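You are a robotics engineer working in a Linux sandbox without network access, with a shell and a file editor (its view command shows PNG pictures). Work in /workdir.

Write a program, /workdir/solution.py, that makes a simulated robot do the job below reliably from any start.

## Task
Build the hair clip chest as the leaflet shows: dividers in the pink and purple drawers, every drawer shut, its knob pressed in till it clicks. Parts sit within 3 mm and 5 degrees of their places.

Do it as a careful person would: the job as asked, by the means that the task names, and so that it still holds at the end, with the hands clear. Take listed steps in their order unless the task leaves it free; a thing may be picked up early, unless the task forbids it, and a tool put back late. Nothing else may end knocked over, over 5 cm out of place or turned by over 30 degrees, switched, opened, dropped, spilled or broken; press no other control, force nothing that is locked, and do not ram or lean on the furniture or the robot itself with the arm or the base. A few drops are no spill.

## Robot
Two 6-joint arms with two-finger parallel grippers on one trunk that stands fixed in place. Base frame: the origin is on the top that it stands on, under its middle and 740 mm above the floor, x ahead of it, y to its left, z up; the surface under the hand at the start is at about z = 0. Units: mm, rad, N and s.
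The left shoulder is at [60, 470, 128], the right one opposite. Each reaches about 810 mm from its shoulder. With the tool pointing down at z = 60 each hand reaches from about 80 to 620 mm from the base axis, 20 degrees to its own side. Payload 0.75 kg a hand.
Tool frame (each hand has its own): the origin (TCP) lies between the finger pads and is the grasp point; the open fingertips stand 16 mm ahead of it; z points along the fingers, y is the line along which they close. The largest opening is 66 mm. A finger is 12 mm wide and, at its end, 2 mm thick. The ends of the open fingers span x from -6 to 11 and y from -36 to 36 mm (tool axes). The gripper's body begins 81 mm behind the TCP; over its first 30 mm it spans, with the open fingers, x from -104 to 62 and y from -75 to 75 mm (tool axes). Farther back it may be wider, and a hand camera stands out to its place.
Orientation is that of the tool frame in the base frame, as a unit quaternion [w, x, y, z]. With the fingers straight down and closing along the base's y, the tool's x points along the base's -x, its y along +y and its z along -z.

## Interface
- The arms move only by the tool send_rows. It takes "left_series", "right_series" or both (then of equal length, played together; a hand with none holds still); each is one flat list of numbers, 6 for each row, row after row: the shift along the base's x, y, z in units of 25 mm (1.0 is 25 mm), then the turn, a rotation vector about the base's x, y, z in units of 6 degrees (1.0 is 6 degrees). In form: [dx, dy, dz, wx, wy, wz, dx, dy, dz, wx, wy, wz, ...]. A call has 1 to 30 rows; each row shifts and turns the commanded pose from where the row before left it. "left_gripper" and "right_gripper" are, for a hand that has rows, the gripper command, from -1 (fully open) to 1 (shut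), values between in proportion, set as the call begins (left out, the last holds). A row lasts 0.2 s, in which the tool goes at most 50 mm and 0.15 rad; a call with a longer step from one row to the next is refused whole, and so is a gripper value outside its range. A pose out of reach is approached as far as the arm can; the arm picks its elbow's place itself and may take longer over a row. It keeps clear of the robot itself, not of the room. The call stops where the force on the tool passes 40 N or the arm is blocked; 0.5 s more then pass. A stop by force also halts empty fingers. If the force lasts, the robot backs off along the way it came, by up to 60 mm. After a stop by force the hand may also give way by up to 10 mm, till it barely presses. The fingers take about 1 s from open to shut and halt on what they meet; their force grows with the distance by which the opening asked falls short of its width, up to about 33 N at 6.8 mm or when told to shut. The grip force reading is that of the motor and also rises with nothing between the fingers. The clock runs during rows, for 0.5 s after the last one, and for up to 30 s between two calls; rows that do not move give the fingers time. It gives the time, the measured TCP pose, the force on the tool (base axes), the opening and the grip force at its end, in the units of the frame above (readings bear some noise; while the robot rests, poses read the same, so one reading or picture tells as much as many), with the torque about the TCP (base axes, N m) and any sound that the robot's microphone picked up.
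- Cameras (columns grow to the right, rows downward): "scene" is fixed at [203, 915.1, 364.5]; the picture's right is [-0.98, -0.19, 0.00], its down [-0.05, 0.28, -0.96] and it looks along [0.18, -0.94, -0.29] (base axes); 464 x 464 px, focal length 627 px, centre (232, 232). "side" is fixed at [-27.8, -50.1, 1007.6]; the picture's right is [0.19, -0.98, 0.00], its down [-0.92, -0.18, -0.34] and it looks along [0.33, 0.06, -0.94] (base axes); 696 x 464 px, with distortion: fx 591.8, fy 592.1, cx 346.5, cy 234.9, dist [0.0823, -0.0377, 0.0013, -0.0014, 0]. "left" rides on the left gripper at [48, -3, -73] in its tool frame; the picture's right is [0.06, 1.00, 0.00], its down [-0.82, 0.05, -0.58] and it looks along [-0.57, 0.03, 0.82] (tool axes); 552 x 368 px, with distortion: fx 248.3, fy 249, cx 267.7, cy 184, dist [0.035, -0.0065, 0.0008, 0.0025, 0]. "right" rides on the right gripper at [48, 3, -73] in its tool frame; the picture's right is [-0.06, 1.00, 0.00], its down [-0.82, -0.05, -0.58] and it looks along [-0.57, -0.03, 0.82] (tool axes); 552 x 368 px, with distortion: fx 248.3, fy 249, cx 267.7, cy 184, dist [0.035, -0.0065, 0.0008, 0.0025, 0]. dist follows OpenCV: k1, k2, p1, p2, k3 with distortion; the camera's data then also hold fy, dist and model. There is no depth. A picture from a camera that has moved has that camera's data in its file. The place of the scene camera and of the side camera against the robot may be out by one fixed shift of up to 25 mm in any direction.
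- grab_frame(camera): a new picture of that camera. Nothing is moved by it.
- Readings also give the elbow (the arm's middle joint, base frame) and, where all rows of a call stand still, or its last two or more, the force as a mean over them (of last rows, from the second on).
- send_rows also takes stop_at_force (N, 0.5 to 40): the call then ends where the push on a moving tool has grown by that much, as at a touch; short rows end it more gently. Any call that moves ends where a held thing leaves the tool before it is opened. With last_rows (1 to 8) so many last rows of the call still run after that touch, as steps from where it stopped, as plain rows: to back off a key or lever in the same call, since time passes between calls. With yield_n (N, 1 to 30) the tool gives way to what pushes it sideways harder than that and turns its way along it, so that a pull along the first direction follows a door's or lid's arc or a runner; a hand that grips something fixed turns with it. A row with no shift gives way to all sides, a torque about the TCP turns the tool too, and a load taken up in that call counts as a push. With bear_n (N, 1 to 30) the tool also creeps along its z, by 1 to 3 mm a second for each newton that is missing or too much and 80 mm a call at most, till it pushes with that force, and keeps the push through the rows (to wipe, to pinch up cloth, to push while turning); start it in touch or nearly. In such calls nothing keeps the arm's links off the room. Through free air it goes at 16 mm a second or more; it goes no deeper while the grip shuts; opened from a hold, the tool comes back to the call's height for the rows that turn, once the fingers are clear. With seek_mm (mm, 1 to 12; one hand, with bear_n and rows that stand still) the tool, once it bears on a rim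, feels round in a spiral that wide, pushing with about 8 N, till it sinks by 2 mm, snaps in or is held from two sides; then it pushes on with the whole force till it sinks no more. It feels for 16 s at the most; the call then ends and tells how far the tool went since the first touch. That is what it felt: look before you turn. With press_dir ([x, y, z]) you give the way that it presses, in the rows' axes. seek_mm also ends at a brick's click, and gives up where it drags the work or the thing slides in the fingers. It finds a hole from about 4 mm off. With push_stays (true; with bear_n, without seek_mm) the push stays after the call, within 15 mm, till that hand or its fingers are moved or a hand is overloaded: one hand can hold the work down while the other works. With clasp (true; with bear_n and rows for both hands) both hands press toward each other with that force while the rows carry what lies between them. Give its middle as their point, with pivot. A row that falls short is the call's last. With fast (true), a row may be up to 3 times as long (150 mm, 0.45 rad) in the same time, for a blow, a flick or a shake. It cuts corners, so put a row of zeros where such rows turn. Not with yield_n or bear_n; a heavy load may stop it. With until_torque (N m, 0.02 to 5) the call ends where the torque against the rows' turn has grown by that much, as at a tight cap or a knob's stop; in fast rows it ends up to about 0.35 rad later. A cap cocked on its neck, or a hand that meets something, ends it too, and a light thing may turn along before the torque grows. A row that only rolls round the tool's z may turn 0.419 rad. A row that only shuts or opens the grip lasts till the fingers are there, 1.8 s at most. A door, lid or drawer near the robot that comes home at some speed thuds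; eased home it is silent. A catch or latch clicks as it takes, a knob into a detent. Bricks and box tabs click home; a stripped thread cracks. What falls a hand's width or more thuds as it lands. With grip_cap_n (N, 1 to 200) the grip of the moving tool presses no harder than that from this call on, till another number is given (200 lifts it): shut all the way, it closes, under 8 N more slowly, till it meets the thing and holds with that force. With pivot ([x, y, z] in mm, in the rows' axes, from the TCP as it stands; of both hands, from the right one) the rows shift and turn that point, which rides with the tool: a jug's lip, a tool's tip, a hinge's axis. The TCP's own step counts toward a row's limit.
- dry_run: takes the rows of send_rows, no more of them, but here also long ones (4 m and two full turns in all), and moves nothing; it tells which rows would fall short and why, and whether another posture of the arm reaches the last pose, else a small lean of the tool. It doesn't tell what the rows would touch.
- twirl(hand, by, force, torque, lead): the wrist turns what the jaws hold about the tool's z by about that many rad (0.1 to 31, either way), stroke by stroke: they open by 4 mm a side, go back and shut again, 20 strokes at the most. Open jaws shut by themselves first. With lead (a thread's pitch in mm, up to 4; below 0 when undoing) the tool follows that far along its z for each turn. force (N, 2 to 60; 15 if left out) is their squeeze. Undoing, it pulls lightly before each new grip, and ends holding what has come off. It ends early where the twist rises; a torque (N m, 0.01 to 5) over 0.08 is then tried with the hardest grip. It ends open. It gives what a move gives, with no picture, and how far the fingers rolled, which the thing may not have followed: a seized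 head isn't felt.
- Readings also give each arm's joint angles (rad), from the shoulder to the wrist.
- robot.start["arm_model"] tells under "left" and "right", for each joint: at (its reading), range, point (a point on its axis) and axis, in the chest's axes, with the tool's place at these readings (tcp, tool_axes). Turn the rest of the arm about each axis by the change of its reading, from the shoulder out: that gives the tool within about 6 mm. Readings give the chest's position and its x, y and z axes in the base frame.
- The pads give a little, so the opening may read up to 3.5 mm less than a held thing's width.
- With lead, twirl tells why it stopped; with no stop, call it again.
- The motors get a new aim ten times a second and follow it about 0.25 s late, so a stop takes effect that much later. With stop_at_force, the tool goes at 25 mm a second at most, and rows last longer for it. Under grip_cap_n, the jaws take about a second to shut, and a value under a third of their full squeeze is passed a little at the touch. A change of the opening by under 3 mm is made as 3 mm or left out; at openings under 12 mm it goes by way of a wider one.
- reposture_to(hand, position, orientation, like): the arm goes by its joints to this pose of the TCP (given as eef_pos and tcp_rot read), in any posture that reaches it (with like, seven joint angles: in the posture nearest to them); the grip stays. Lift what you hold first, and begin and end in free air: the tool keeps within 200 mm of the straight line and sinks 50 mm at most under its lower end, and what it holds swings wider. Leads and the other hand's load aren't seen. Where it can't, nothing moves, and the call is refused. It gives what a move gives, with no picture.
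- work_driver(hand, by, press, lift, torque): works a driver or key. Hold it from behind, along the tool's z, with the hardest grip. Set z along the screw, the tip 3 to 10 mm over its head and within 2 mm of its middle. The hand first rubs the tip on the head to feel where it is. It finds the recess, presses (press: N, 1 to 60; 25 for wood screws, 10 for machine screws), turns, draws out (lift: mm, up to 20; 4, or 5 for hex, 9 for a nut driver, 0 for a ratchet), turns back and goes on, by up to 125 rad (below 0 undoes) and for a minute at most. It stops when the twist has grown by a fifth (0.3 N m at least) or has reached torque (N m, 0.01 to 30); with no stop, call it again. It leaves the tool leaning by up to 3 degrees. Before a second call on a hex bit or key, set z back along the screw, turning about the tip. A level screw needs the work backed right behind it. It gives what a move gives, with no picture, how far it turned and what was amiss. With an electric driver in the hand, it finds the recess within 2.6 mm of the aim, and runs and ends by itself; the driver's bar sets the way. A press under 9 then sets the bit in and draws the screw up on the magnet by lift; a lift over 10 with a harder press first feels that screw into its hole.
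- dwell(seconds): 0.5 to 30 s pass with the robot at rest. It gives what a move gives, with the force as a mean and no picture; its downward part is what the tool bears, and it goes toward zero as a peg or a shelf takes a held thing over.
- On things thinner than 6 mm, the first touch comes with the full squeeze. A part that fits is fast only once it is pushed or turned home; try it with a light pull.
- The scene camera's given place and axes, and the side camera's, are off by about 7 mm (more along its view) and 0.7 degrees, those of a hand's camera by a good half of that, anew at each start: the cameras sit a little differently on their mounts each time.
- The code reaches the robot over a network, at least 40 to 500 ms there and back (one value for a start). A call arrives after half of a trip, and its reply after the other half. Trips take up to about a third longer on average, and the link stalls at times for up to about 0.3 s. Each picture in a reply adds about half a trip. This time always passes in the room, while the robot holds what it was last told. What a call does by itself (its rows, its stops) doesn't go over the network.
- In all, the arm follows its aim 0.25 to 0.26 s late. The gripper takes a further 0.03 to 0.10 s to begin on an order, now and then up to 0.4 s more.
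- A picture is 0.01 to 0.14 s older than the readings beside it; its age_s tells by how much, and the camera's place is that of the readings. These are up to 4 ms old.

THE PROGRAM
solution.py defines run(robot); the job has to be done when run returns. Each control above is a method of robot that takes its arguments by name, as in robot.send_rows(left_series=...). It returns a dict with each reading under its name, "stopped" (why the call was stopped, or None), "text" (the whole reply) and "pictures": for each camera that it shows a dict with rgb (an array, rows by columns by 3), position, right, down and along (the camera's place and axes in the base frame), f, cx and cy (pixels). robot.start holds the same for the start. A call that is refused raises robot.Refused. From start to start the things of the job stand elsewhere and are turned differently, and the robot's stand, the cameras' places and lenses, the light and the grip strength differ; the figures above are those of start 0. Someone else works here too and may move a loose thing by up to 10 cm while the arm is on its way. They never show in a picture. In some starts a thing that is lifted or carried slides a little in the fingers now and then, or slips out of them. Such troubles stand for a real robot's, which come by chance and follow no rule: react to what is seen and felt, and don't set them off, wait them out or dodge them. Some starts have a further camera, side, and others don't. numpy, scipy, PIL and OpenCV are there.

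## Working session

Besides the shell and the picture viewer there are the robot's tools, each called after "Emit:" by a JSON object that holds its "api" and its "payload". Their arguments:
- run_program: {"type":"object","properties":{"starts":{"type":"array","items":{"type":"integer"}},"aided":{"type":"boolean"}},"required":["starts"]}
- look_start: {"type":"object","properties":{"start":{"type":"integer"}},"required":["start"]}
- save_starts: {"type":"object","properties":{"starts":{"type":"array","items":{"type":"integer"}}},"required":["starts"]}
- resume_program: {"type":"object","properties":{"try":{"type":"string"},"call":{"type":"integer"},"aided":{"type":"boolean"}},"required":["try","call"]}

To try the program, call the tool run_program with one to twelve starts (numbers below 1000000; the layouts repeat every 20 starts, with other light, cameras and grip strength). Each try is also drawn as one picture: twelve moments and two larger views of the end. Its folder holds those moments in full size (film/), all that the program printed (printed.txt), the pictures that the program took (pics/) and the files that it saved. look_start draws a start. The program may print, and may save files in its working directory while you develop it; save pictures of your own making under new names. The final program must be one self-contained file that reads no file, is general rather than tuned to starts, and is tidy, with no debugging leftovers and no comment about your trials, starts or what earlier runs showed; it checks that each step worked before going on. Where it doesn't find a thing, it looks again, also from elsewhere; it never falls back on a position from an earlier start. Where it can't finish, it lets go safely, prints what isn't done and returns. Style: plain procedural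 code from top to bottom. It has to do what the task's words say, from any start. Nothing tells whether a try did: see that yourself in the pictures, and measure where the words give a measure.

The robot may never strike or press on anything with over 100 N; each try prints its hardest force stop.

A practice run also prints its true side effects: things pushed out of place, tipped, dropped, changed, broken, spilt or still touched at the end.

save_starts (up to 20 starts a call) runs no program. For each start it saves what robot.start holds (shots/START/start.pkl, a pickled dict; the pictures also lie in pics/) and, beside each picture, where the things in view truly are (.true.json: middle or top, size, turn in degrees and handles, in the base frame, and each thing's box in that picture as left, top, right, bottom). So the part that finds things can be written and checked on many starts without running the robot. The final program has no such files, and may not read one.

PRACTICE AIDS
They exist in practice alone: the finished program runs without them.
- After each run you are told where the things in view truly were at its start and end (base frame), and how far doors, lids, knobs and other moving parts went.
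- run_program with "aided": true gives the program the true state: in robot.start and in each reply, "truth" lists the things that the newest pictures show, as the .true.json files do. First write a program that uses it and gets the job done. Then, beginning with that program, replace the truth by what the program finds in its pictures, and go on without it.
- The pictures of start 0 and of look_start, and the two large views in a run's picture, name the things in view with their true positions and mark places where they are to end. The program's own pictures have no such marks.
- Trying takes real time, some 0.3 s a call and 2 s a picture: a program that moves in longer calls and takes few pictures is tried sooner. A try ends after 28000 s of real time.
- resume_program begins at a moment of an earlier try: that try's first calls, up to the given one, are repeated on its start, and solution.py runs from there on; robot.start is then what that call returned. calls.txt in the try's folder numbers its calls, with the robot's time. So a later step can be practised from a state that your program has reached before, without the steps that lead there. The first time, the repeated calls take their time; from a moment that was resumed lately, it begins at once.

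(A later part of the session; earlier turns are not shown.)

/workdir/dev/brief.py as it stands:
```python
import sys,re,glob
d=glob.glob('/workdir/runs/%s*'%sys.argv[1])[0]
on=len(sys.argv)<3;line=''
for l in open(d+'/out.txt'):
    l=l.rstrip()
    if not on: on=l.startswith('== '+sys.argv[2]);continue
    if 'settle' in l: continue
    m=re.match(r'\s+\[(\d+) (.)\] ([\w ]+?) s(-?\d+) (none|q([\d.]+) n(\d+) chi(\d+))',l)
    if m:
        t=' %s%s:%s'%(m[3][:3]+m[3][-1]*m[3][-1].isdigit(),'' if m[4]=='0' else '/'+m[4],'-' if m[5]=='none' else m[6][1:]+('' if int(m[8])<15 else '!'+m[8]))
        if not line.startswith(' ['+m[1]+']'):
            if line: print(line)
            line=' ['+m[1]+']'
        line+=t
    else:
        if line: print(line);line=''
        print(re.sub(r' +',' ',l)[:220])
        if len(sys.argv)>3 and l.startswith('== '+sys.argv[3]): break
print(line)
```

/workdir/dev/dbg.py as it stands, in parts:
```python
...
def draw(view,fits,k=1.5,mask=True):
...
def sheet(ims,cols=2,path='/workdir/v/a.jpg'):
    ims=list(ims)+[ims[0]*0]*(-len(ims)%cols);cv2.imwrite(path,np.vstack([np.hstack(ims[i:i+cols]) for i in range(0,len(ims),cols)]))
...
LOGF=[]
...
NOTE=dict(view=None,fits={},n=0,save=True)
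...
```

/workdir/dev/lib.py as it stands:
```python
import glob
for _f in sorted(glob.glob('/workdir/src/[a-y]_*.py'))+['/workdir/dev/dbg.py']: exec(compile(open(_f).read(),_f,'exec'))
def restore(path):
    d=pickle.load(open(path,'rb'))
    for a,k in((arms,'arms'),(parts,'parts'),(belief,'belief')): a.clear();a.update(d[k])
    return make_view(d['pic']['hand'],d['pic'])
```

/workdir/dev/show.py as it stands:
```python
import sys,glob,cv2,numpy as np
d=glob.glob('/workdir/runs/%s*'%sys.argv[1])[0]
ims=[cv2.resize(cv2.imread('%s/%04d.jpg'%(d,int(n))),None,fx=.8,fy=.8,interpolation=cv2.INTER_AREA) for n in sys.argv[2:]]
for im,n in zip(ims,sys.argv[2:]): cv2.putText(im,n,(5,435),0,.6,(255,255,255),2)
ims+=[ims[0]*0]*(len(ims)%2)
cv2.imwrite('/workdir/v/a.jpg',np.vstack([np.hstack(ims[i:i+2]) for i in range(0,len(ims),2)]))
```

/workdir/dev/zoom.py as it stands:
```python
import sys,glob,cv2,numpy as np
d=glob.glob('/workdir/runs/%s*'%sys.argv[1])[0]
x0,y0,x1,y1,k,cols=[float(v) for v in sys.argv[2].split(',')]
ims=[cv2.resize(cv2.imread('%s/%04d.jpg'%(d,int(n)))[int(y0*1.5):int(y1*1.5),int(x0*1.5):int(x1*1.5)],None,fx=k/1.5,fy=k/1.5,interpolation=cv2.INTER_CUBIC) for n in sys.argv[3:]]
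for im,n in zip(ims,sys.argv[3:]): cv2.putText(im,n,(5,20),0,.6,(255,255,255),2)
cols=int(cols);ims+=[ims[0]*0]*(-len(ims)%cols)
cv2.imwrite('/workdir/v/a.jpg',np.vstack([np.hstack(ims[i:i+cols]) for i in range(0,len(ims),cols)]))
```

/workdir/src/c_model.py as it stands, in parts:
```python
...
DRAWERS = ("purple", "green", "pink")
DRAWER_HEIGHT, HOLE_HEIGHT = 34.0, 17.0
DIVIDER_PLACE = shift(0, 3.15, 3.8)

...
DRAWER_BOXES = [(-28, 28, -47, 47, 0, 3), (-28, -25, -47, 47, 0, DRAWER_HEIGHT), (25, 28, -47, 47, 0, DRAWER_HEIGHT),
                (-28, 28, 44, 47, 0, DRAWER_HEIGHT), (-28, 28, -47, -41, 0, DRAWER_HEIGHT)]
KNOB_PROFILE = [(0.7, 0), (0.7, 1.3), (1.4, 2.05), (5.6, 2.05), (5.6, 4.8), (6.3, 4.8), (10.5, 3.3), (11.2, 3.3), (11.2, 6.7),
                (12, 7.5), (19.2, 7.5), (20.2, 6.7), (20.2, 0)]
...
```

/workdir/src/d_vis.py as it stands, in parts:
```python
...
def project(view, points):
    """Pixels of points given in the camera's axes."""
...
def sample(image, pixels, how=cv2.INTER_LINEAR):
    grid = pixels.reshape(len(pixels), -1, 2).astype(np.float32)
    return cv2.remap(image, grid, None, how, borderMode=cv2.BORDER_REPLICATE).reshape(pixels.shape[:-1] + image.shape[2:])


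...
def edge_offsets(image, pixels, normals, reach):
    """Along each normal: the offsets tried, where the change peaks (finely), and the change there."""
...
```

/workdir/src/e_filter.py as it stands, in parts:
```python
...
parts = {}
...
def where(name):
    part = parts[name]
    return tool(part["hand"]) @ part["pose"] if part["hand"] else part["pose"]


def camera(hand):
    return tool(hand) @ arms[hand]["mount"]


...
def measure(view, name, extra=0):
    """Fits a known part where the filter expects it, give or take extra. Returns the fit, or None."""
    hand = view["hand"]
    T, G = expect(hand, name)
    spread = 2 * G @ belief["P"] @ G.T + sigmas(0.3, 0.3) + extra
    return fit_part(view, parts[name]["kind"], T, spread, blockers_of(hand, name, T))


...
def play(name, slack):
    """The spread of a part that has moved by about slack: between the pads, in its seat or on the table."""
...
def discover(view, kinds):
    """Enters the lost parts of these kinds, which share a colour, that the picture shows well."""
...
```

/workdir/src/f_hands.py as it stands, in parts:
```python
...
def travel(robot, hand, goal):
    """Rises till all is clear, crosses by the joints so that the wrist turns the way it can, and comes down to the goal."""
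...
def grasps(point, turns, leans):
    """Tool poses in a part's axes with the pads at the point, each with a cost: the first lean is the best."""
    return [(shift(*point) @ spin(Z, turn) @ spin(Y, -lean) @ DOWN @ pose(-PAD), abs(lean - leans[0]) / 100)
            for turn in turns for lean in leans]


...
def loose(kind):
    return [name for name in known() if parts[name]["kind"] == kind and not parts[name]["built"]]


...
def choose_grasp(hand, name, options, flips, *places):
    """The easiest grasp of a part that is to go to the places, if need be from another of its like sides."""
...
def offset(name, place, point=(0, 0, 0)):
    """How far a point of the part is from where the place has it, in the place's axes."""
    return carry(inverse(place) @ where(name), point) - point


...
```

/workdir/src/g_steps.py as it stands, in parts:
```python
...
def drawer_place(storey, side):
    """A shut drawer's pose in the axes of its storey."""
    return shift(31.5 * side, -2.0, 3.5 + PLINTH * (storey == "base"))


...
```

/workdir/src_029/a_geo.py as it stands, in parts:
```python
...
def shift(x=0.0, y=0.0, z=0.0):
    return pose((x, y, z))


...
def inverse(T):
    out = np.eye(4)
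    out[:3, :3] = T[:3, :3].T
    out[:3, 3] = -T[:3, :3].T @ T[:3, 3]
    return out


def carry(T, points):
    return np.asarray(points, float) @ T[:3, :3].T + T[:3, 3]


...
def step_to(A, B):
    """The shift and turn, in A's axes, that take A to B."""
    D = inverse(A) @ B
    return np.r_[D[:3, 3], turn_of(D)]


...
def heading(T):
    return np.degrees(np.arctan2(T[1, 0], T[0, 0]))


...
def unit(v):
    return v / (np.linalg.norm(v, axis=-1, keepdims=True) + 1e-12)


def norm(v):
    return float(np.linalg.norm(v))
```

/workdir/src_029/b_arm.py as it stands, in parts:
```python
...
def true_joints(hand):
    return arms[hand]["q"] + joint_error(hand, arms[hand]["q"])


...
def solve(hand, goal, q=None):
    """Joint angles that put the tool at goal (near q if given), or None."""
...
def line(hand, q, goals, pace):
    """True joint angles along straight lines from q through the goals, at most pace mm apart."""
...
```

View /workdir/v/a.jpg

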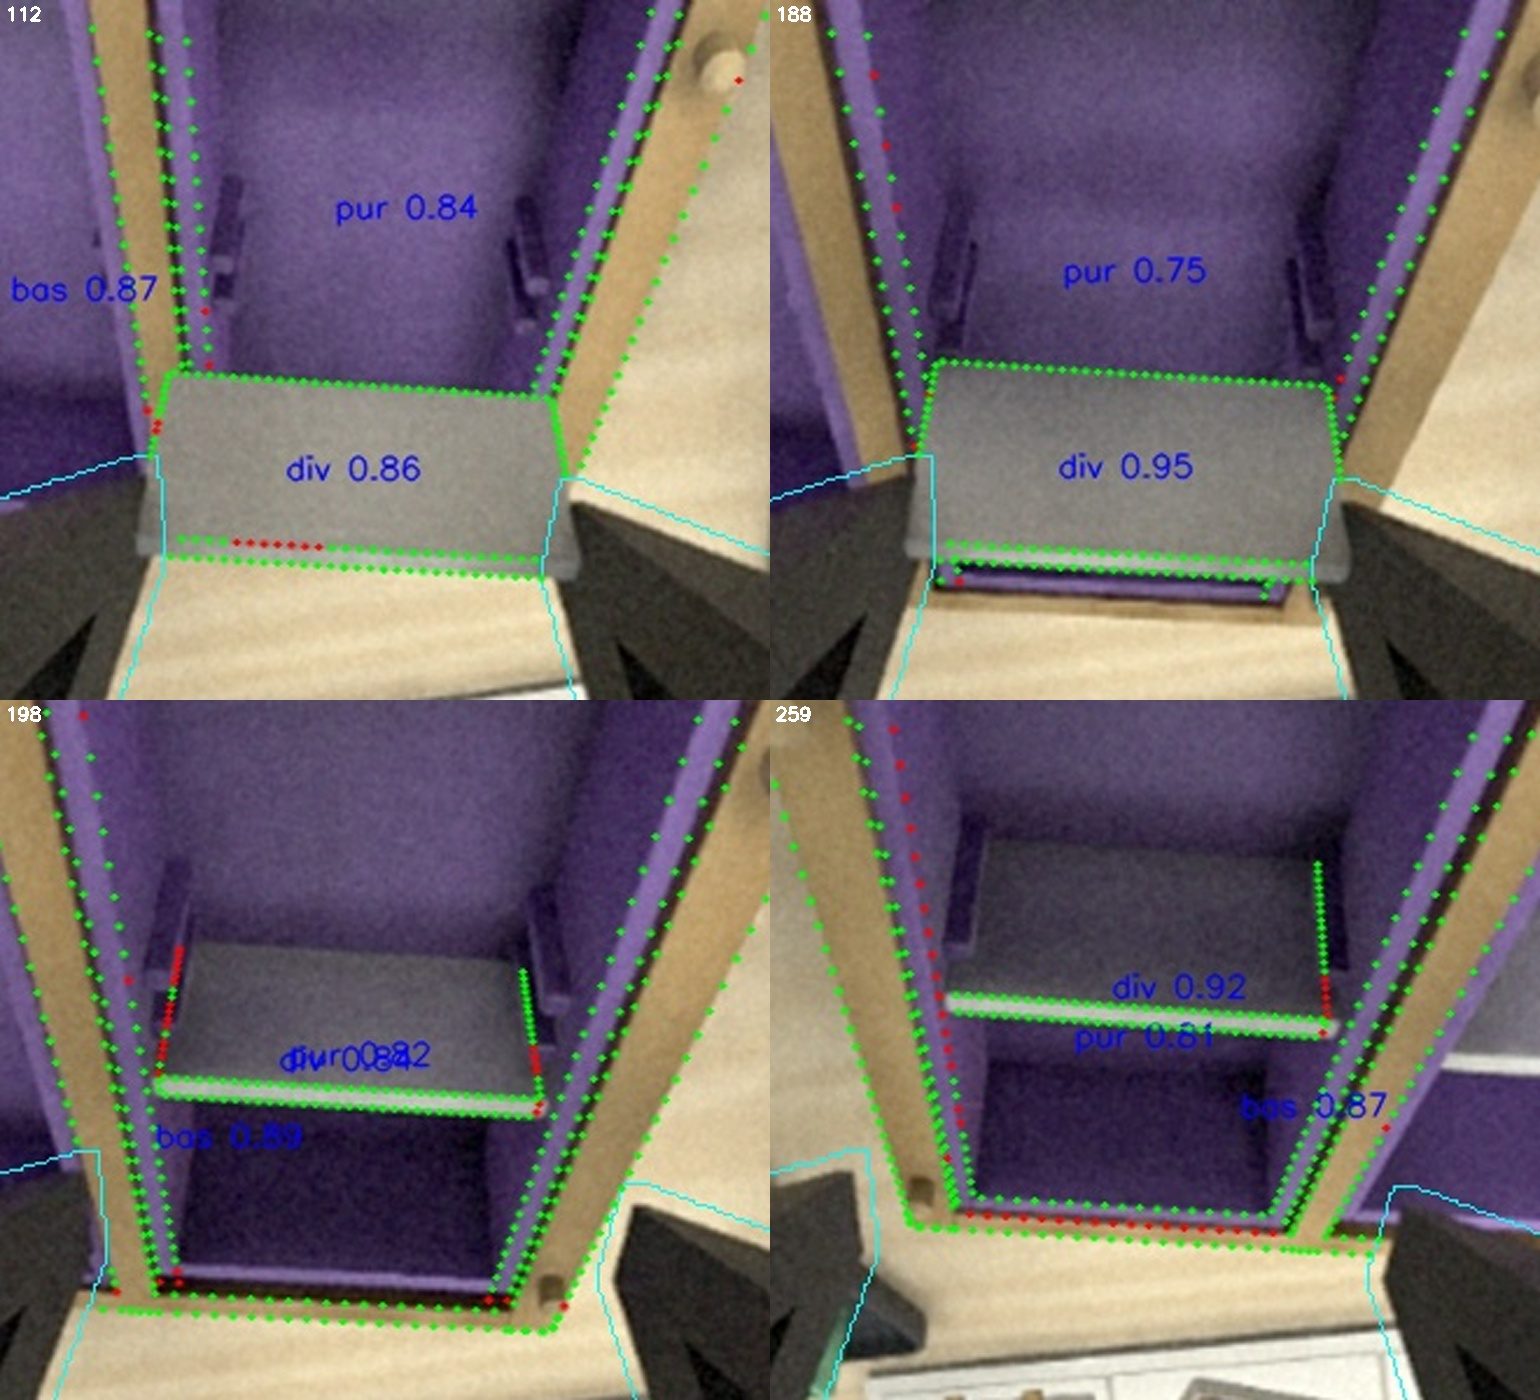

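```bash
cd /workdir && grep "\[5[2-4][0-9] l\] \(tier\|pink\|divider\)" runs/036_start37/out.txt | cut -c1-110 | tail -22; python3 dev/brief.py 036_start37 1 5; python3 dev/zoom.py 036_start37 150,0,410,200,2.0,3 114 121 137 151 164 180 526 528 535
```

```text
    [526 l] tier 2 s0 q0.74 n103 chi74 [ 0.55 -5.4   0.63 -0.13 -0.12  0.17]
    [526 l] tier 2 s3 q0.76 n104 chi80 [ 0.55 -5.85  0.64  0.12 -0.12  0.09]
    [526 l] tier 2 s9 q0.75 n104 chi80 [ 0.54 -5.9   0.65  0.11 -0.12  0.05]
    [526 l] pink 2 s0 q0.84 n49 chi7 [-0.24 -0.23  0.65  0.06 -0.07 -0.28]
    [526 l] divider 3 s0 q0.85 n58 chi1 [ 0.42 -0.08  0.04  1.48 -0.57 -0.23]
    [528 l] tier 2 s0 q0.81 n107 chi1 [ 0.16  0.04 -0.07  0.1   0.11 -0.11]
    [528 l] pink 2 s0 q0.79 n44 chi3 [ 0.    0.02  0.02 -0.01 -0.05  0.05]
    [528 l] divider 3 s0 q0.82 n56 chi0 [-0.06  0.1   0.07  0.36  0.13  0.09]
    [535 l] pink 2 s0 q0.80 n52 chi8 [ 0.77 -1.22  0.67  0.35 -0.22 -0.03]
    [535 l] divider 3 s0 q0.85 n58 chi2 [ 0.08 -0.21  0.26  0.72  0.11  0.13]
    [545 l] tier 2 s0 q0.75 n132 chi102 [-1.63  4.43 -0.18  0.16 -0.02  0.26]
    [545 l] tier 2 s3 q0.79 n141 chi162 [-1.69  5.64 -0.34 -0.09  0.12  0.25]
    [545 l] tier 2 s9 q0.79 n141 chi162 [-1.69  5.65 -0.35 -0.09  0.12  0.26]
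    [545 l] pink 2 s0 q0.87 n122 chi1 [ 0.05  0.14 -0.22  0.03  0.1   0.04]
    [545 l] divider 3 s0 q0.75 n39 chi2 [ 0.02  0.11 -4.03  0.68 -0.2  -0.32]
 [42] pur1/-1:.93
 [44] pur1:.92
 [46] pur1:.87
 pick miss purple 1 [ 0.52 -0.4 0.45 -0.08 0.03 0.06]
 [52] pur1:.80 bas:.90
 [54] bas:.85 pur1:.82
 before [ 0.64 -2.81 -0.4 ] [-0.07 0.05 -0.02] [0. 0. 0.]
 pressed [-0.48 3.39 -1.75]
 slid [-0.66 -1.7 -0.4 ] [0.19 0. 0.2 ]
== 2 put_drawer purple 1 at call 62 t=142 cpu=15
 [63] bas:.83 pur1:.82
 home [ 2.51 1.05 1.84 0. 0. -0.01]
 [69] bas:.85 pur1:.89
 end [-0.21 0.67 -0.65] [ 0.16 -0.05 -0.01]
== 3 shut_drawer None at call 69 t=160 cpu=16
 [71] pur2/-1:.83
 [73] pur2:.87
 [75] pur2:.87
 pick miss purple 2 [ 0.64 0.3 -0.06 -0.06 -0.01 0.21]
 [81] pur2:.78 bas:.88
 [83] bas:.90 pur2:.80
 before [-0. -2.5 0.25] [-0.04 -0.37 0.18] [0. 0. 0.]
 pressed [ 0.48 3.64 -0.17]
 slid [-0.69 -3.65 -0.11] [ 0.02 0.25 -0.05]
== 4 put_drawer purple 2 at call 89 t=203 cpu=17
 [90] bas:.82 pur2:.82
 home [ 1.88 1.69 0.61 -0. 0. -0.01]
 [96] bas:.80 pur2:.89
 end [-0.23 0.81 -0.67] [ 0.12 -0.03 0.03]
== 5 shut_drawer None at call 96 t=221 cpu=18
```

View /workdir/v/a.jpg

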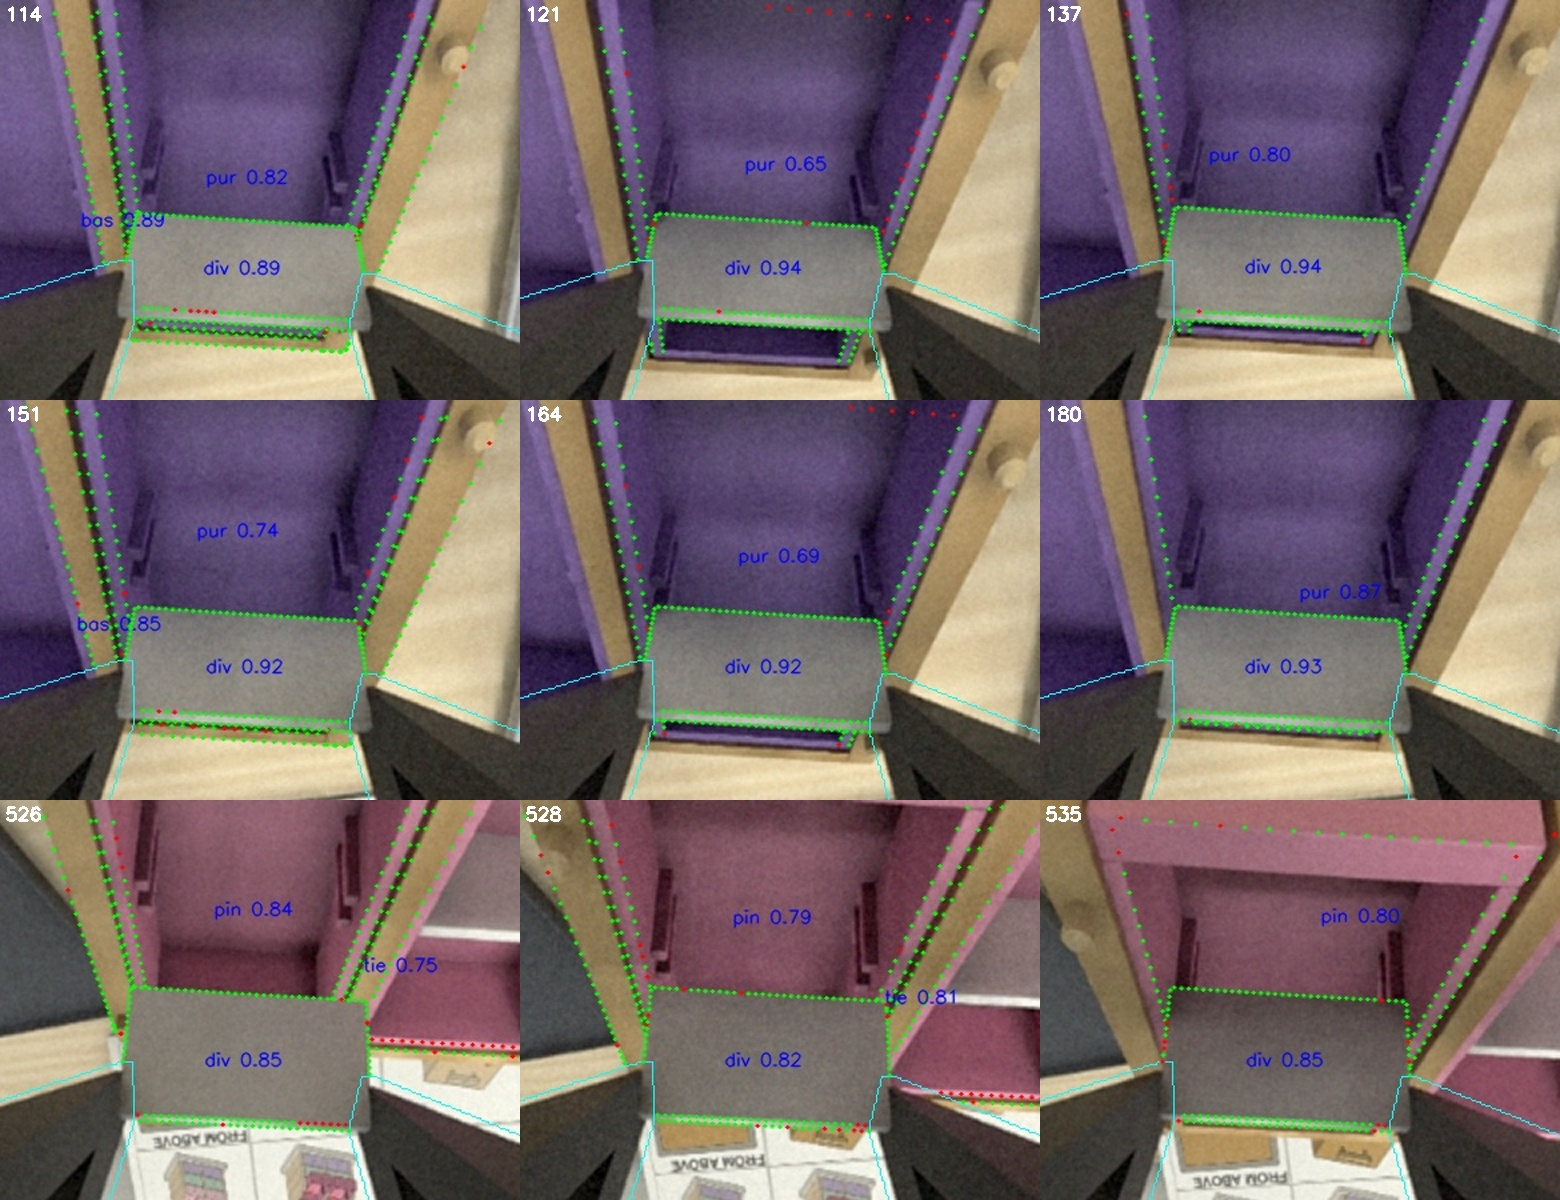

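```bash
cd /workdir && cat > dev/rib2.py <<'E'
exec(open('dev/lib.py').read())
import re
NOTE['save']=False;LOGF.append(sys.stdout)
S=[]
for r in ('036_start22','036_start23','036_start34','036_start37','036_start21'):
    for l in open('runs/%s/out.txt'%r):
        m=re.match(r'\s+\[(\d+) r\] ((pink|green|purple) \d) s0 q0.(\d\d) n(\d+)',l)
        if m and int(m[4])>=84:
            v=restore('runs/%s/%04d.pkl'%(r,int(m[1])))
            p=parts[m[2]]
            if p['built'] or p['hand']: continue
            f=measure(v,m[2]);S.append((v,f['pose'],m[3]))
print(len(S))
pickle.dump([({k:v[k] for k in('smooth','f','fy','cx','cy','dist','free')},T,c) for v,T,c in S],open('dev/rib2.pkl','wb'))
ims=[]
for plane in (24,26,28):
  for sx in(-1,1):
    acc=0
    ys,xs=np.meshgrid(np.arange(-7,13,1/20),sx*np.arange(16,30,1/20))
    for v,T,c in S:
        g=sample(v['smooth'].mean(2),project(v,carry(T,np.stack([xs,ys,0*ys+plane],-1))),cv2.INTER_CUBIC)
        acc=acc+g/np.median(g)
    im=cv2.cvtColor(np.clip(acc/len(S)*170,0,255).astype(np.uint8),cv2.COLOR_GRAY2BGR)
    for y in range(-6,13): cv2.line(im,((y+7)*20,0),((y+7)*20,50 if y in(0,3,6) else 20),(0,0,255) if y==3 else (0,255,0),1)
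    for x in range(17,30): cv2.line(im,(0,(x-16)*20),(40 if x%5==0 else 15,(x-16)*20),(0,255,0))
    ims.append(im)
sheet(ims,2)
print(np.array([inverse(T)[:3,3] for v,T,c in S])[:12].round())
E
python3 dev/rib2.py
```

```text
81
[[-101.  -47.  300.]
 [-120.  -48.  295.]
 [ -35.  -49.  293.]
 [ 207.  -47.  297.]
 [  34.  -49.  296.]
 [ -97. -123.  294.]
 [ -98. -122.  293.]
 [ -10.  -76.  171.]
 [  -9.  -77.  128.]
 [ -10.  -75.  168.]
 [  -8.  -78.  126.]
 [  -8.  -99.  154.]]
```

View /workdir/v/a.jpg

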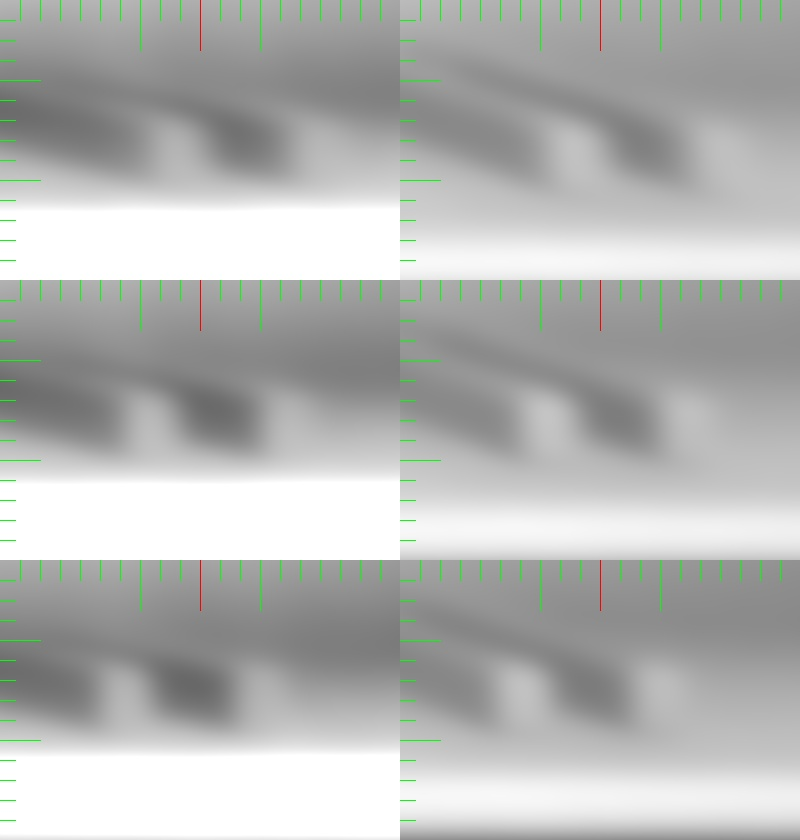

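```bash
cd /workdir && python3 dev/brief.py 036_start21 | grep -B5 -A9 "^TROUBLE" | cut -c1-150; echo =======; python3 dev/brief.py 036_start31 | grep -B4 -A9 "^TROUBLE stopped" | cut -c1-150; sed -n '286,292p;341,346p' runs/036_start21/calls.txt | cut -c1-200
```

```text
 [280] tie2:.86
 [283] tie2:.76
 pick miss tier 2 [ 0.4 0.43 -0.5 -0.16 0.14 -0.03]
 [289] tie1:.78
 STOP 290 stopped in row 6 (left hand): the held thing left the tool; the commanded pose is now the measured one
TROUBLE stopped in row 6 (left hand): the held thing left the tool; the commanded pose is now the measured one
 [300] tie2/-1:.83
 [302] tie2/-1:.89
 [304] tie2:.87
 [307] tie2:.78
 pick miss tier 2 [0.44 0.29 0.25 0. 0.24 0.13]
 [315] tie1:.76
 [317] tie2:.65
 [318] tie1:.73 tie2:.72
 [320] tie1:.78 tie2:.78
--
 [337] pin1/-1:.96 pin2/-1:.86
 [339] pin1:.88
 [341] pin1:.81
 pick miss pink 1 [ 0.81 -0.23 0.1 -0.17 0.11 0.07]
 STOP 344 stopped in row 8 (right hand): the held thing left the tool; the commanded pose is now the measured one
TROUBLE stopped in row 8 (right hand): the held thing left the tool; the commanded pose is now the measured one
 [352] pin1/-1:.95
 [354] pin1:.82
 [356] pin1:.79
 pick miss pink 1 [-0.36 -0.54 0.09 -0.29 -0.72 0.25]
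 [364] pin1:.75 tie2:.83
 [366] tie2:.88 pin1:.77
 before [ 0.04 -2.42 -0.07] [-0.38 -0.07 -0.42] [0. 0. 0.]
 pressed [-0.15 5.23 0.97]
 slid [ 0.19 -1.4 1.32] [0.12 0.31 0.03]
=======
 [208] tie1:.87
 pick miss tier 1 [-0.14 0.38 0.26 -0.02 -0.12 -0.15]
 [214] bas:.69
 STOP 215 stopped in row 9 (left hand): the held thing left the tool; the commanded pose is now the measured one
TROUBLE stopped in row 9 (left hand): the held thing left the tool; the commanded pose is now the measured one
 [225] tie1/-1:.94!28
 [227] tie1/-1:.91!18
 [229] tie1:.94
 [232] tie1:.86
 pick miss tier 1 [-0.53 -0.2 0.4 0. -0.03 0.06]
 [239] bas:.68
 [241] tie1:.79
 [242] bas:.67 tie1:.74!21
 [244] bas:.75 tie1:.73
--
 [376] pin1:.91
 [378] pin1:.87
 pick miss pink 1 [-0.09 -0.14 0.43 0.03 -0.13 -0.21]
 STOP 381 stopped in row 8 (right hand): the held thing left the tool; the commanded pose is now the measured one
TROUBLE stopped in row 8 (right hand): the held thing left the tool; the commanded pose is now the measured one
 [389] pin1/-1:.95
 [391] pin1:.79
 [393] pin1:.76
 pick miss pink 1 [-0.41 0.14 0.2 -0.05 0.16 0.08]
 [401] pin1:.74 tie2:.78
 [403] tie2:.80 pin1:.73
 before [ 0.11 -3.69 -1.76] [-0.13 -0.23 0.13] [0. 0. 0.]
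 pressed [0.46 4.49 1.93]
 slid [-0.57 -0.67 1.18] [ 0.11 0.03 -0.13]
286 564.9 s send_rows
287 569.9 s send_rows
288 571.8 s send_rows
289 572.0 s grab_frame
290 574.6 s send_rows
291 576.3 s dwell
292 578.1 s send_rows
341 670.9 s grab_frame
342 673.2 s send_rows
343 675.4 s send_rows
344 677.5 s send_rows
345 679.2 s send_rows
346 680.1 s reposture_to
```

```bash
cd /workdir && python3 dev/brief.py 036_start31 19 | cut -c1-150 | head -20; cat > dev/t.py <<'E'
exec(open('dev/lib.py').read())
import traceback
NOTE['save']=False;LOGF.append(sys.stdout)
fs=sorted(glob.glob('runs/036_start31/0*.pkl'));print(fs[-6:])
v=restore(fs[-1]);name='pink 2';hand='right'
discover(v,['pink']);print(loose('pink'));name=loose('pink')[0];print(where(name)[:3,3],heading(where(name)))
at=lambda out,up=0: where('tier 2')@drawer_place('tier 2',1)@shift(0,-out,up)
G=choose_grasp(hand,name,grasps((0,-34,18),(90,),(0,10,-10,20)),(0,),at(110),at(30))
print(G, true_joints(hand))
def drive(r,h,p): print('ok',len(p))
for T in (where(name)@G@shift(z=-65),):
    print(T,solve(hand,T))
    try: travel(None,hand,T)
    except Trouble: traceback.print_exc()
E
python3 dev/t.py
```

```text
['runs/036_start31/0403.pkl', 'runs/036_start31/0412.pkl', 'runs/036_start31/0420.pkl', 'runs/036_start31/0427.pkl', 'runs/036_start31/0434.pkl', 'runs/036_start31/0441.pkl']
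[]Traceback (most recent call last):
  File "/workdir/dev/t.py", line 6, in <module>
    discover(v,['pink']);print(loose('pink'));name=loose('pink')[0];print(where(name)[:3,3],heading(where(name)))
                                                   ~~~~~~~~~~~~~^^^
IndexError: list index out of range
```

```bash
cd /workdir && tail -42 runs/036_start31/out.txt | cut -c1-150;  python3 dev/show.py 036_start31 412 420 427 441
```

```text
    [389 r] pink 1 s-1 q0.95 n128 chi0 [-1.25 -2.9  -0.69 -0.12  0.01  0.76]
    [391 r] pink 1 s0 q0.79 n132 chi1 [ 0.21  0.15 -0.18  0.06  0.09 -0.08]
    [393 r] pink 1 s0 q0.76 n142 chi1 [ 0.18 -0.08 -0.27  0.03  0.14 -0.02]
    settle [-1.87 -0.84  0.36]
    settle [-0.84 -0.32  0.17]
    settle [-0.38  0.15  0.19]
  pick miss pink 1 [-0.41  0.14  0.2  -0.05  0.16  0.08]
    [401 r] pink 1 s0 q0.74 n120 chi1 [-0.16  0.9   0.19  0.34 -0.04  0.35]
    [401 r] tier 2 s0 q0.78 n40 chi1 [-0.73  0.84  1.01  0.    0.24  0.02]
    [403 r] tier 2 s0 q0.80 n57 chi14 [ 0.03 -1.19  0.11  0.46  0.04  0.21]
    [403 r] pink 1 s0 q0.73 n118 chi0 [-0.03 -0.02  0.03  0.1   0.17  0.07]
    settle [ 1.58 -1.03  0.36]
    settle [1.44 0.32 0.18]
    settle [1.06 0.26 0.68]
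    settle [-0.32  0.15 -0.52]
    settle [ 0.07 -0.79  0.75]
  before [ 0.11 -3.69 -1.76] [-0.13 -0.23  0.13] [0. 0. 0.]
  pressed [0.46 4.49 1.93]
  slid [-0.57 -0.67  1.18] [ 0.11  0.03 -0.13]
== 18 put_drawer pink 1 at call 411 t=844 cpu=49
    [412 r] tier 2 s0 q0.76 n95 chi2 [-0.01  0.44  0.14  0.17  0.05 -0.14]
    [412 r] pink 1 s0 q0.76 n134 chi3 [-0.57 -0.29 -0.06  0.46 -0.01  0.11]
  home [ 0.11 -0.54  0.1  -0.    0.    0.  ]
TROUBLE a pose on the way is out of reach
    [420 r] tier 2 s0 q0.67 n100 chi2 [ 0.51  0.71  0.41 -0.18 -0.09 -0.13]
    [420 r] pink 1 s0 q0.81 n43 chi6 [-0.35  0.53 -0.89  0.02 -0.04  0.  ]
  home [-0.1  -0.84 -0.76 -0.    0.01  0.  ]
TROUBLE a pose on the way is out of reach
    [427 r] tier 2 s0 q0.67 n96 chi36 [ 0.21 -0.04 -0.49 -1.29 -0.25 -0.28]
    moved tier 2 0.5
    [427 r] pink 1 s0 q0.81 n56 chi4 [-0.67  0.6   0.26  0.46  0.07  0.28]
  home [ 0.7   0.39 -0.62 -0.    0.   -0.  ]
TROUBLE a pose on the way is out of reach
    [434 r] tier 2 s0 q0.67 n98 chi10 [-0.03  0.21  0.86  0.76  0.2   0.2 ]
    [434 r] pink 1 s0 q0.80 n43 chi8 [-0.32  0.6  -0.87  0.52 -0.03  0.12]
  home [ 0.28  1.17 -1.   -0.    0.   -0.  ]
TROUBLE a pose on the way is out of reach
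    [441 r] tier 2 s0 q0.64 n99 chi14 [ 0.04  0.19 -0.89 -0.91  0.1   0.14]
    [441 r] pink 1 s0 q0.79 n55 chi15 [-0.65  0.38  0.52  1.14  0.08  0.24]
  home [ 0.56  0.47 -1.88 -0.    0.01 -0.  ]
TROUBLE a pose on the way is out of reach
== 20 clear_hands None at call 449 t=913 cpu=50
```

View /workdir/v/a.jpg

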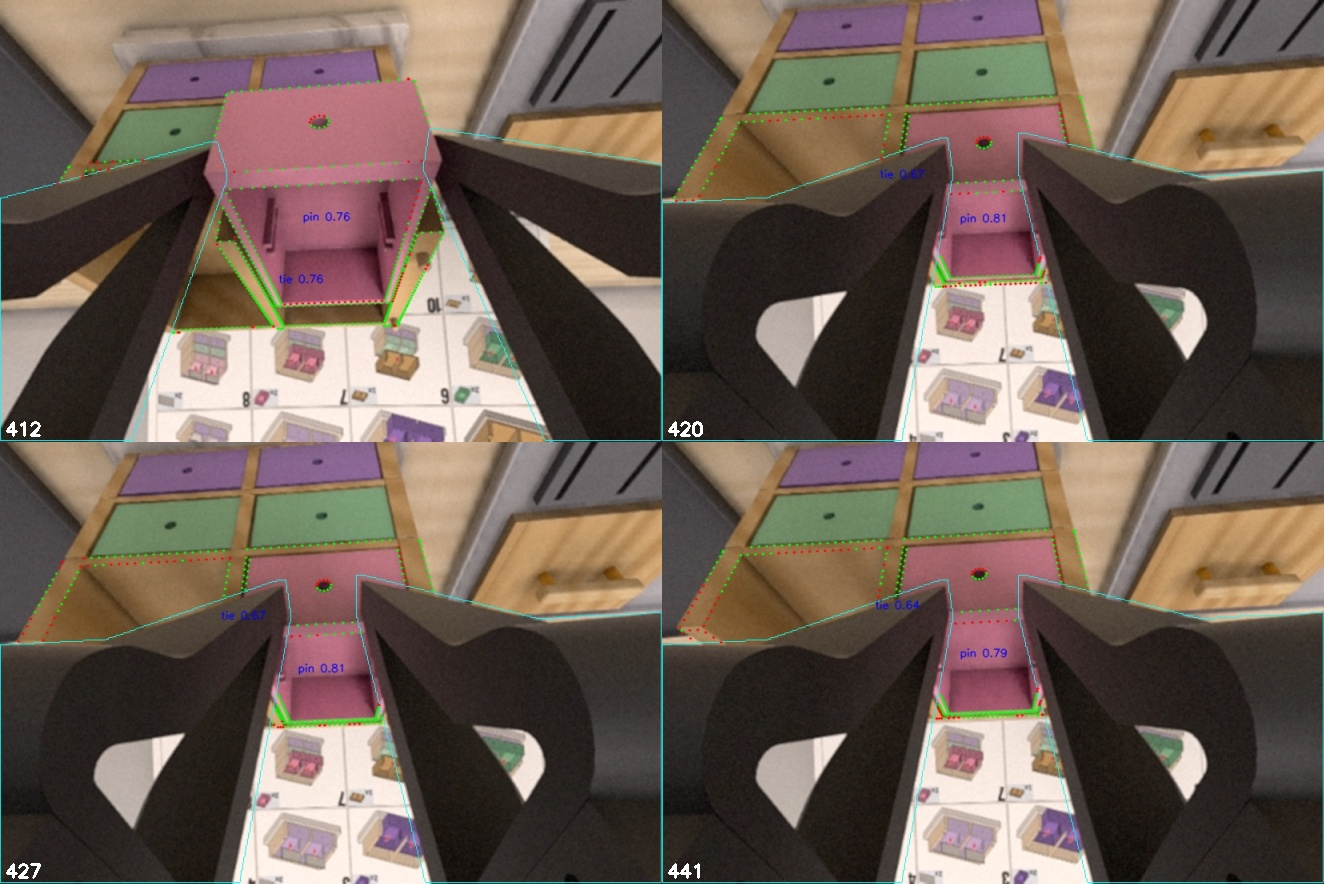

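```bash
cd /workdir && cat > dev/rib3.py <<'E'
exec(open('dev/lib.py').read())
import re
from scipy.optimize import minimize
NOTE['save']=False;LOGF.append(sys.stdout)
S=[(v,T) for v,T,c in pickle.load(open('dev/rib2.pkl','rb')) if norm(T[:3,3])<200]
print(len(S))
def edges(p):
    xin,y0,t,gap,z=p;out=[]
    for s in(-1,1):
        for k,y in enumerate((y0,y0+t+gap)):
            out+=[((s*x,y,z),X,'ft%d'%k) for x in(22.6,23.8)]+[((s*x,y+t,z),X,'rt%d'%k) for x in(22.6,23.8)]
            out+=[((s*xin,y,zz),Z,'fi%d'%k) for zz in((10,16,22) if k==0 else (21,24))]
    return out
def resid(p):
    E=edges(p);P=np.array([e[0] for e in E]);D=np.array([e[1] for e in E]);R={}
    for v,T in S:
        px=project(v,carry(T,P));tn=unit(project(v,carry(T,P+.1*D))-px);nn=tn[:,::-1]*(-1,1)
        dirs=np.array([Y if e[2][1]=='t' else X*np.sign(e[0][0]) for e in E])
        g=((project(v,carry(T,P+.1*dirs))-px)*nn).sum(1)*10
        fine,ch=edge_offsets(v['smooth'],px,nn,1.5);b=ch.argmax(1)
        for i,e in enumerate(E): R.setdefault(e[2],[]).append((fine[i,b[i]]/g[i],ch[i,b[i]]))
    for k,r in R.items():
        r=np.array(r);ok=r[:,1]>3;print(k,'n',ok.mean().round(2),'med',np.median(r[ok,0]).round(2),'iqr',np.percentile(r[ok,0],[25,75]),'str',np.median(r[:,1]).round(1))
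resid((21.5,-1.45,2.4,4.4,27.4))
E
python3 dev/rib3.py
```

```text
57
ft0 n 0.68 med -0.28 iqr [-0.38 -0.17] str 13.0
rt0 n 0.68 med -0.0 iqr [-0.09  0.1 ] str 11.1
fi0 n 0.85 med 0.3 iqr [-0.05  0.56] str 8.1
ft1 n 0.67 med -0.3 iqr [-0.4  -0.21] str 14.5
rt1 n 0.41 med -0.14 iqr [-0.29  0.01] str 2.3
fi1 n 0.91 med 0.33 iqr [0.12 0.47] str 9.5
```

```bash
cd /workdir && python3 - <<'E'
p='src/c_model.py';s=open(p).read()
s=s.replace('''                (-28, 28, 44, 47, 0, DRAWER_HEIGHT), (-28, 28, -47, -41, 0, DRAWER_HEIGHT)]''','''                (-28, 28, 44, 47, 0, DRAWER_HEIGHT), (-28, 28, -47, -41, 0, DRAWER_HEIGHT)]
DRAWER_BOXES += [(x, x + 5, y, y + 2.6, 0, RIB_HEIGHT) for x in (-26.8, 21.8) for y in (-1.65, 5.15)]''')
s=s.replace("DRAWER_HEIGHT, HOLE_HEIGHT = 34.0, 17.0\nDIVIDER_PLACE = shift(0, 3.15, 3.8)","DRAWER_HEIGHT, RIB_HEIGHT, HOLE_HEIGHT = 34.0, 27.4, 17.0\nDIVIDER_PLACE = shift(0, 3.05, 3.8)")
open(p,'w').write(s)
E
cat > dev/k9.py <<'E'
exec(open('/workdir/dev/lib.py').read())
import re
NOTE['save']=False
def cases(runs):
    for r in runs:
        L=open('runs/%s/out.txt'%r).read()
        for m in re.finditer(r'\[(\d+) l\] ((pink|purple) \d) s0 .*\n(.*moved.*\n)?.*\] (divider \d)',L): yield r,int(m[1]),m[2],m[5]
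if __name__=='__main__':
  ims=[]
  for r,n,name,dv in cases(sys.argv[1:]):
    v=restore('runs/%s/%04d.pkl'%(r,n));T0=where(name).copy();out=[]
    h=offset(dv,T0)[2]
    for dy in(-4,-2,0,2,4):
        parts[name]['pose']=T0@shift(y=dy)
        f=measure(v,name,play(name,3));out.append((step_to(inverse(camera('left'))@T0,f['pose'])[1],f['quality']))
        if dy==0: ims.append(draw(v,[f],2.4,False)[:450,400:900])
    out=np.array(out);print(r,n,name,'h%.0f'%h,out[:,0].round(1),out[:,1].round(2),'' if np.ptp(out[:,0])<1 else '<<<')
  sheet(ims[:12],4)
E
python3 dev/k9.py 036_start37
```

```text
036_start37 112 purple 1 h54 [0.6 0.6 0.6 0.6 0.6] [0.74 0.74 0.74 0.74 0.75] 
036_start37 114 purple 1 h40 [-0.1  1.4  1.3  1.4  0. ] [0.69 0.69 0.69 0.69 0.68] <<<
036_start37 121 purple 1 h28 [-1.9 -1.9 -1.9 -1.9 -1.9] [0.73 0.73 0.73 0.73 0.73] 
036_start37 129 purple 1 h32 [-2.4 -2.4 -2.5 -2.4 -2.4] [0.7  0.7  0.7  0.67 0.67] 
036_start37 137 purple 1 h32 [-3. -3. -3. -3. -3.] [0.69 0.69 0.69 0.69 0.69] 
036_start37 149 purple 1 h55 [-3.8 -3.8 -3.9 -3.9 -3.9] [0.71 0.71 0.71 0.71 0.71] 
036_start37 151 purple 1 h35 [-4.1 -4.1 -4.1 -4.1 -4.1] [0.67 0.67 0.68 0.67 0.67] 
036_start37 158 purple 1 h28 [-3.8 -3.8 -3.8 -3.8 -3.8] [0.73 0.73 0.73 0.73 0.73] 
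036_start37 164 purple 1 h30 [-3. -3. -3. -3. -3.] [0.77 0.77 0.77 0.77 0.77] 
036_start37 172 purple 1 h28 [-2.5 -2.5 -2.5 -2.5 -2.5] [0.77 0.77 0.77 0.77 0.77] 
036_start37 180 purple 1 h33 [-1.8 -1.8 -0.6 -1.8 -0.6] [0.64 0.64 0.66 0.64 0.66] <<<
036_start37 188 purple 1 h30 [-3.4 -3.4 -3.4 -3.4 -3.4] [0.7 0.7 0.7 0.7 0.7] 
036_start37 198 purple 1 h4 [-7.6 -7.6 -7.6 -7.4 -7.6] [0.82 0.81 0.82 0.85 0.81] 
036_start37 216 purple 2 h63 [-1.  -1.1 -1.  -1.  -1.1] [0.79 0.78 0.78 0.78 0.78] 
036_start37 218 purple 2 h38 [-0.3 -0.3 -0.3 -0.3 -0.3] [0.71 0.71 0.71 0.71 0.71] 
036_start37 226 purple 2 h42 [-0.1 -0.1 -0.1 -0.1 -0.1] [0.72 0.72 0.72 0.72 0.72] 
036_start37 234 purple 2 h42 [-0.1 -0.1 -0.1 -0.1 -0.1] [0.72 0.72 0.72 0.72 0.72] 
036_start37 241 purple 2 h30 [0.9 0.9 0.9 0.9 1. ] [0.69 0.7  0.68 0.69 0.69] 
036_start37 249 purple 2 h32 [-2.1 -2.  -2.  -2.  -2. ] [0.67 0.68 0.67 0.68 0.67] 
036_start37 259 purple 2 h4 [-0.9 -0.9 -0.9 -0.9 -0.9] [0.77 0.77 0.77 0.77 0.77] 
036_start37 492 pink 1 h58 [-2.   0.6  0.6  0.6  0.6] [0.7  0.77 0.77 0.77 0.77] <<<
036_start37 494 pink 1 h36 [0.4 0.4 0.4 0.4 0.4] [0.73 0.73 0.73 0.73 0.73] 
036_start37 501 pink 1 h26 [-0.3 -0.2 -0.2 -0.2 -0.2] [0.78 0.78 0.78 0.78 0.78] 
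036_start37 511 pink 1 h4 [-1.9 -1.9 -1.9 -1.9 -1.9] [0.87 0.87 0.87 0.87 0.87] 
036_start37 526 pink 2 h54 [-4.  -1.4 -1.4 -1.4 -1.4] [0.7  0.76 0.76 0.76 0.76] <<<
036_start37 528 pink 2 h38 [5. 5. 5. 5. 5.] [0.71 0.71 0.71 0.71 0.71] 
036_start37 535 pink 2 h26 [-1.4  4.8  4.8  4.8  4.8] [0.62 0.81 0.81 0.81 0.81] <<<
036_start37 545 pink 2 h4 [5.8 5.8 5.8 5.8 5.8] [0.81 0.82 0.82 0.82 0.81] 
```

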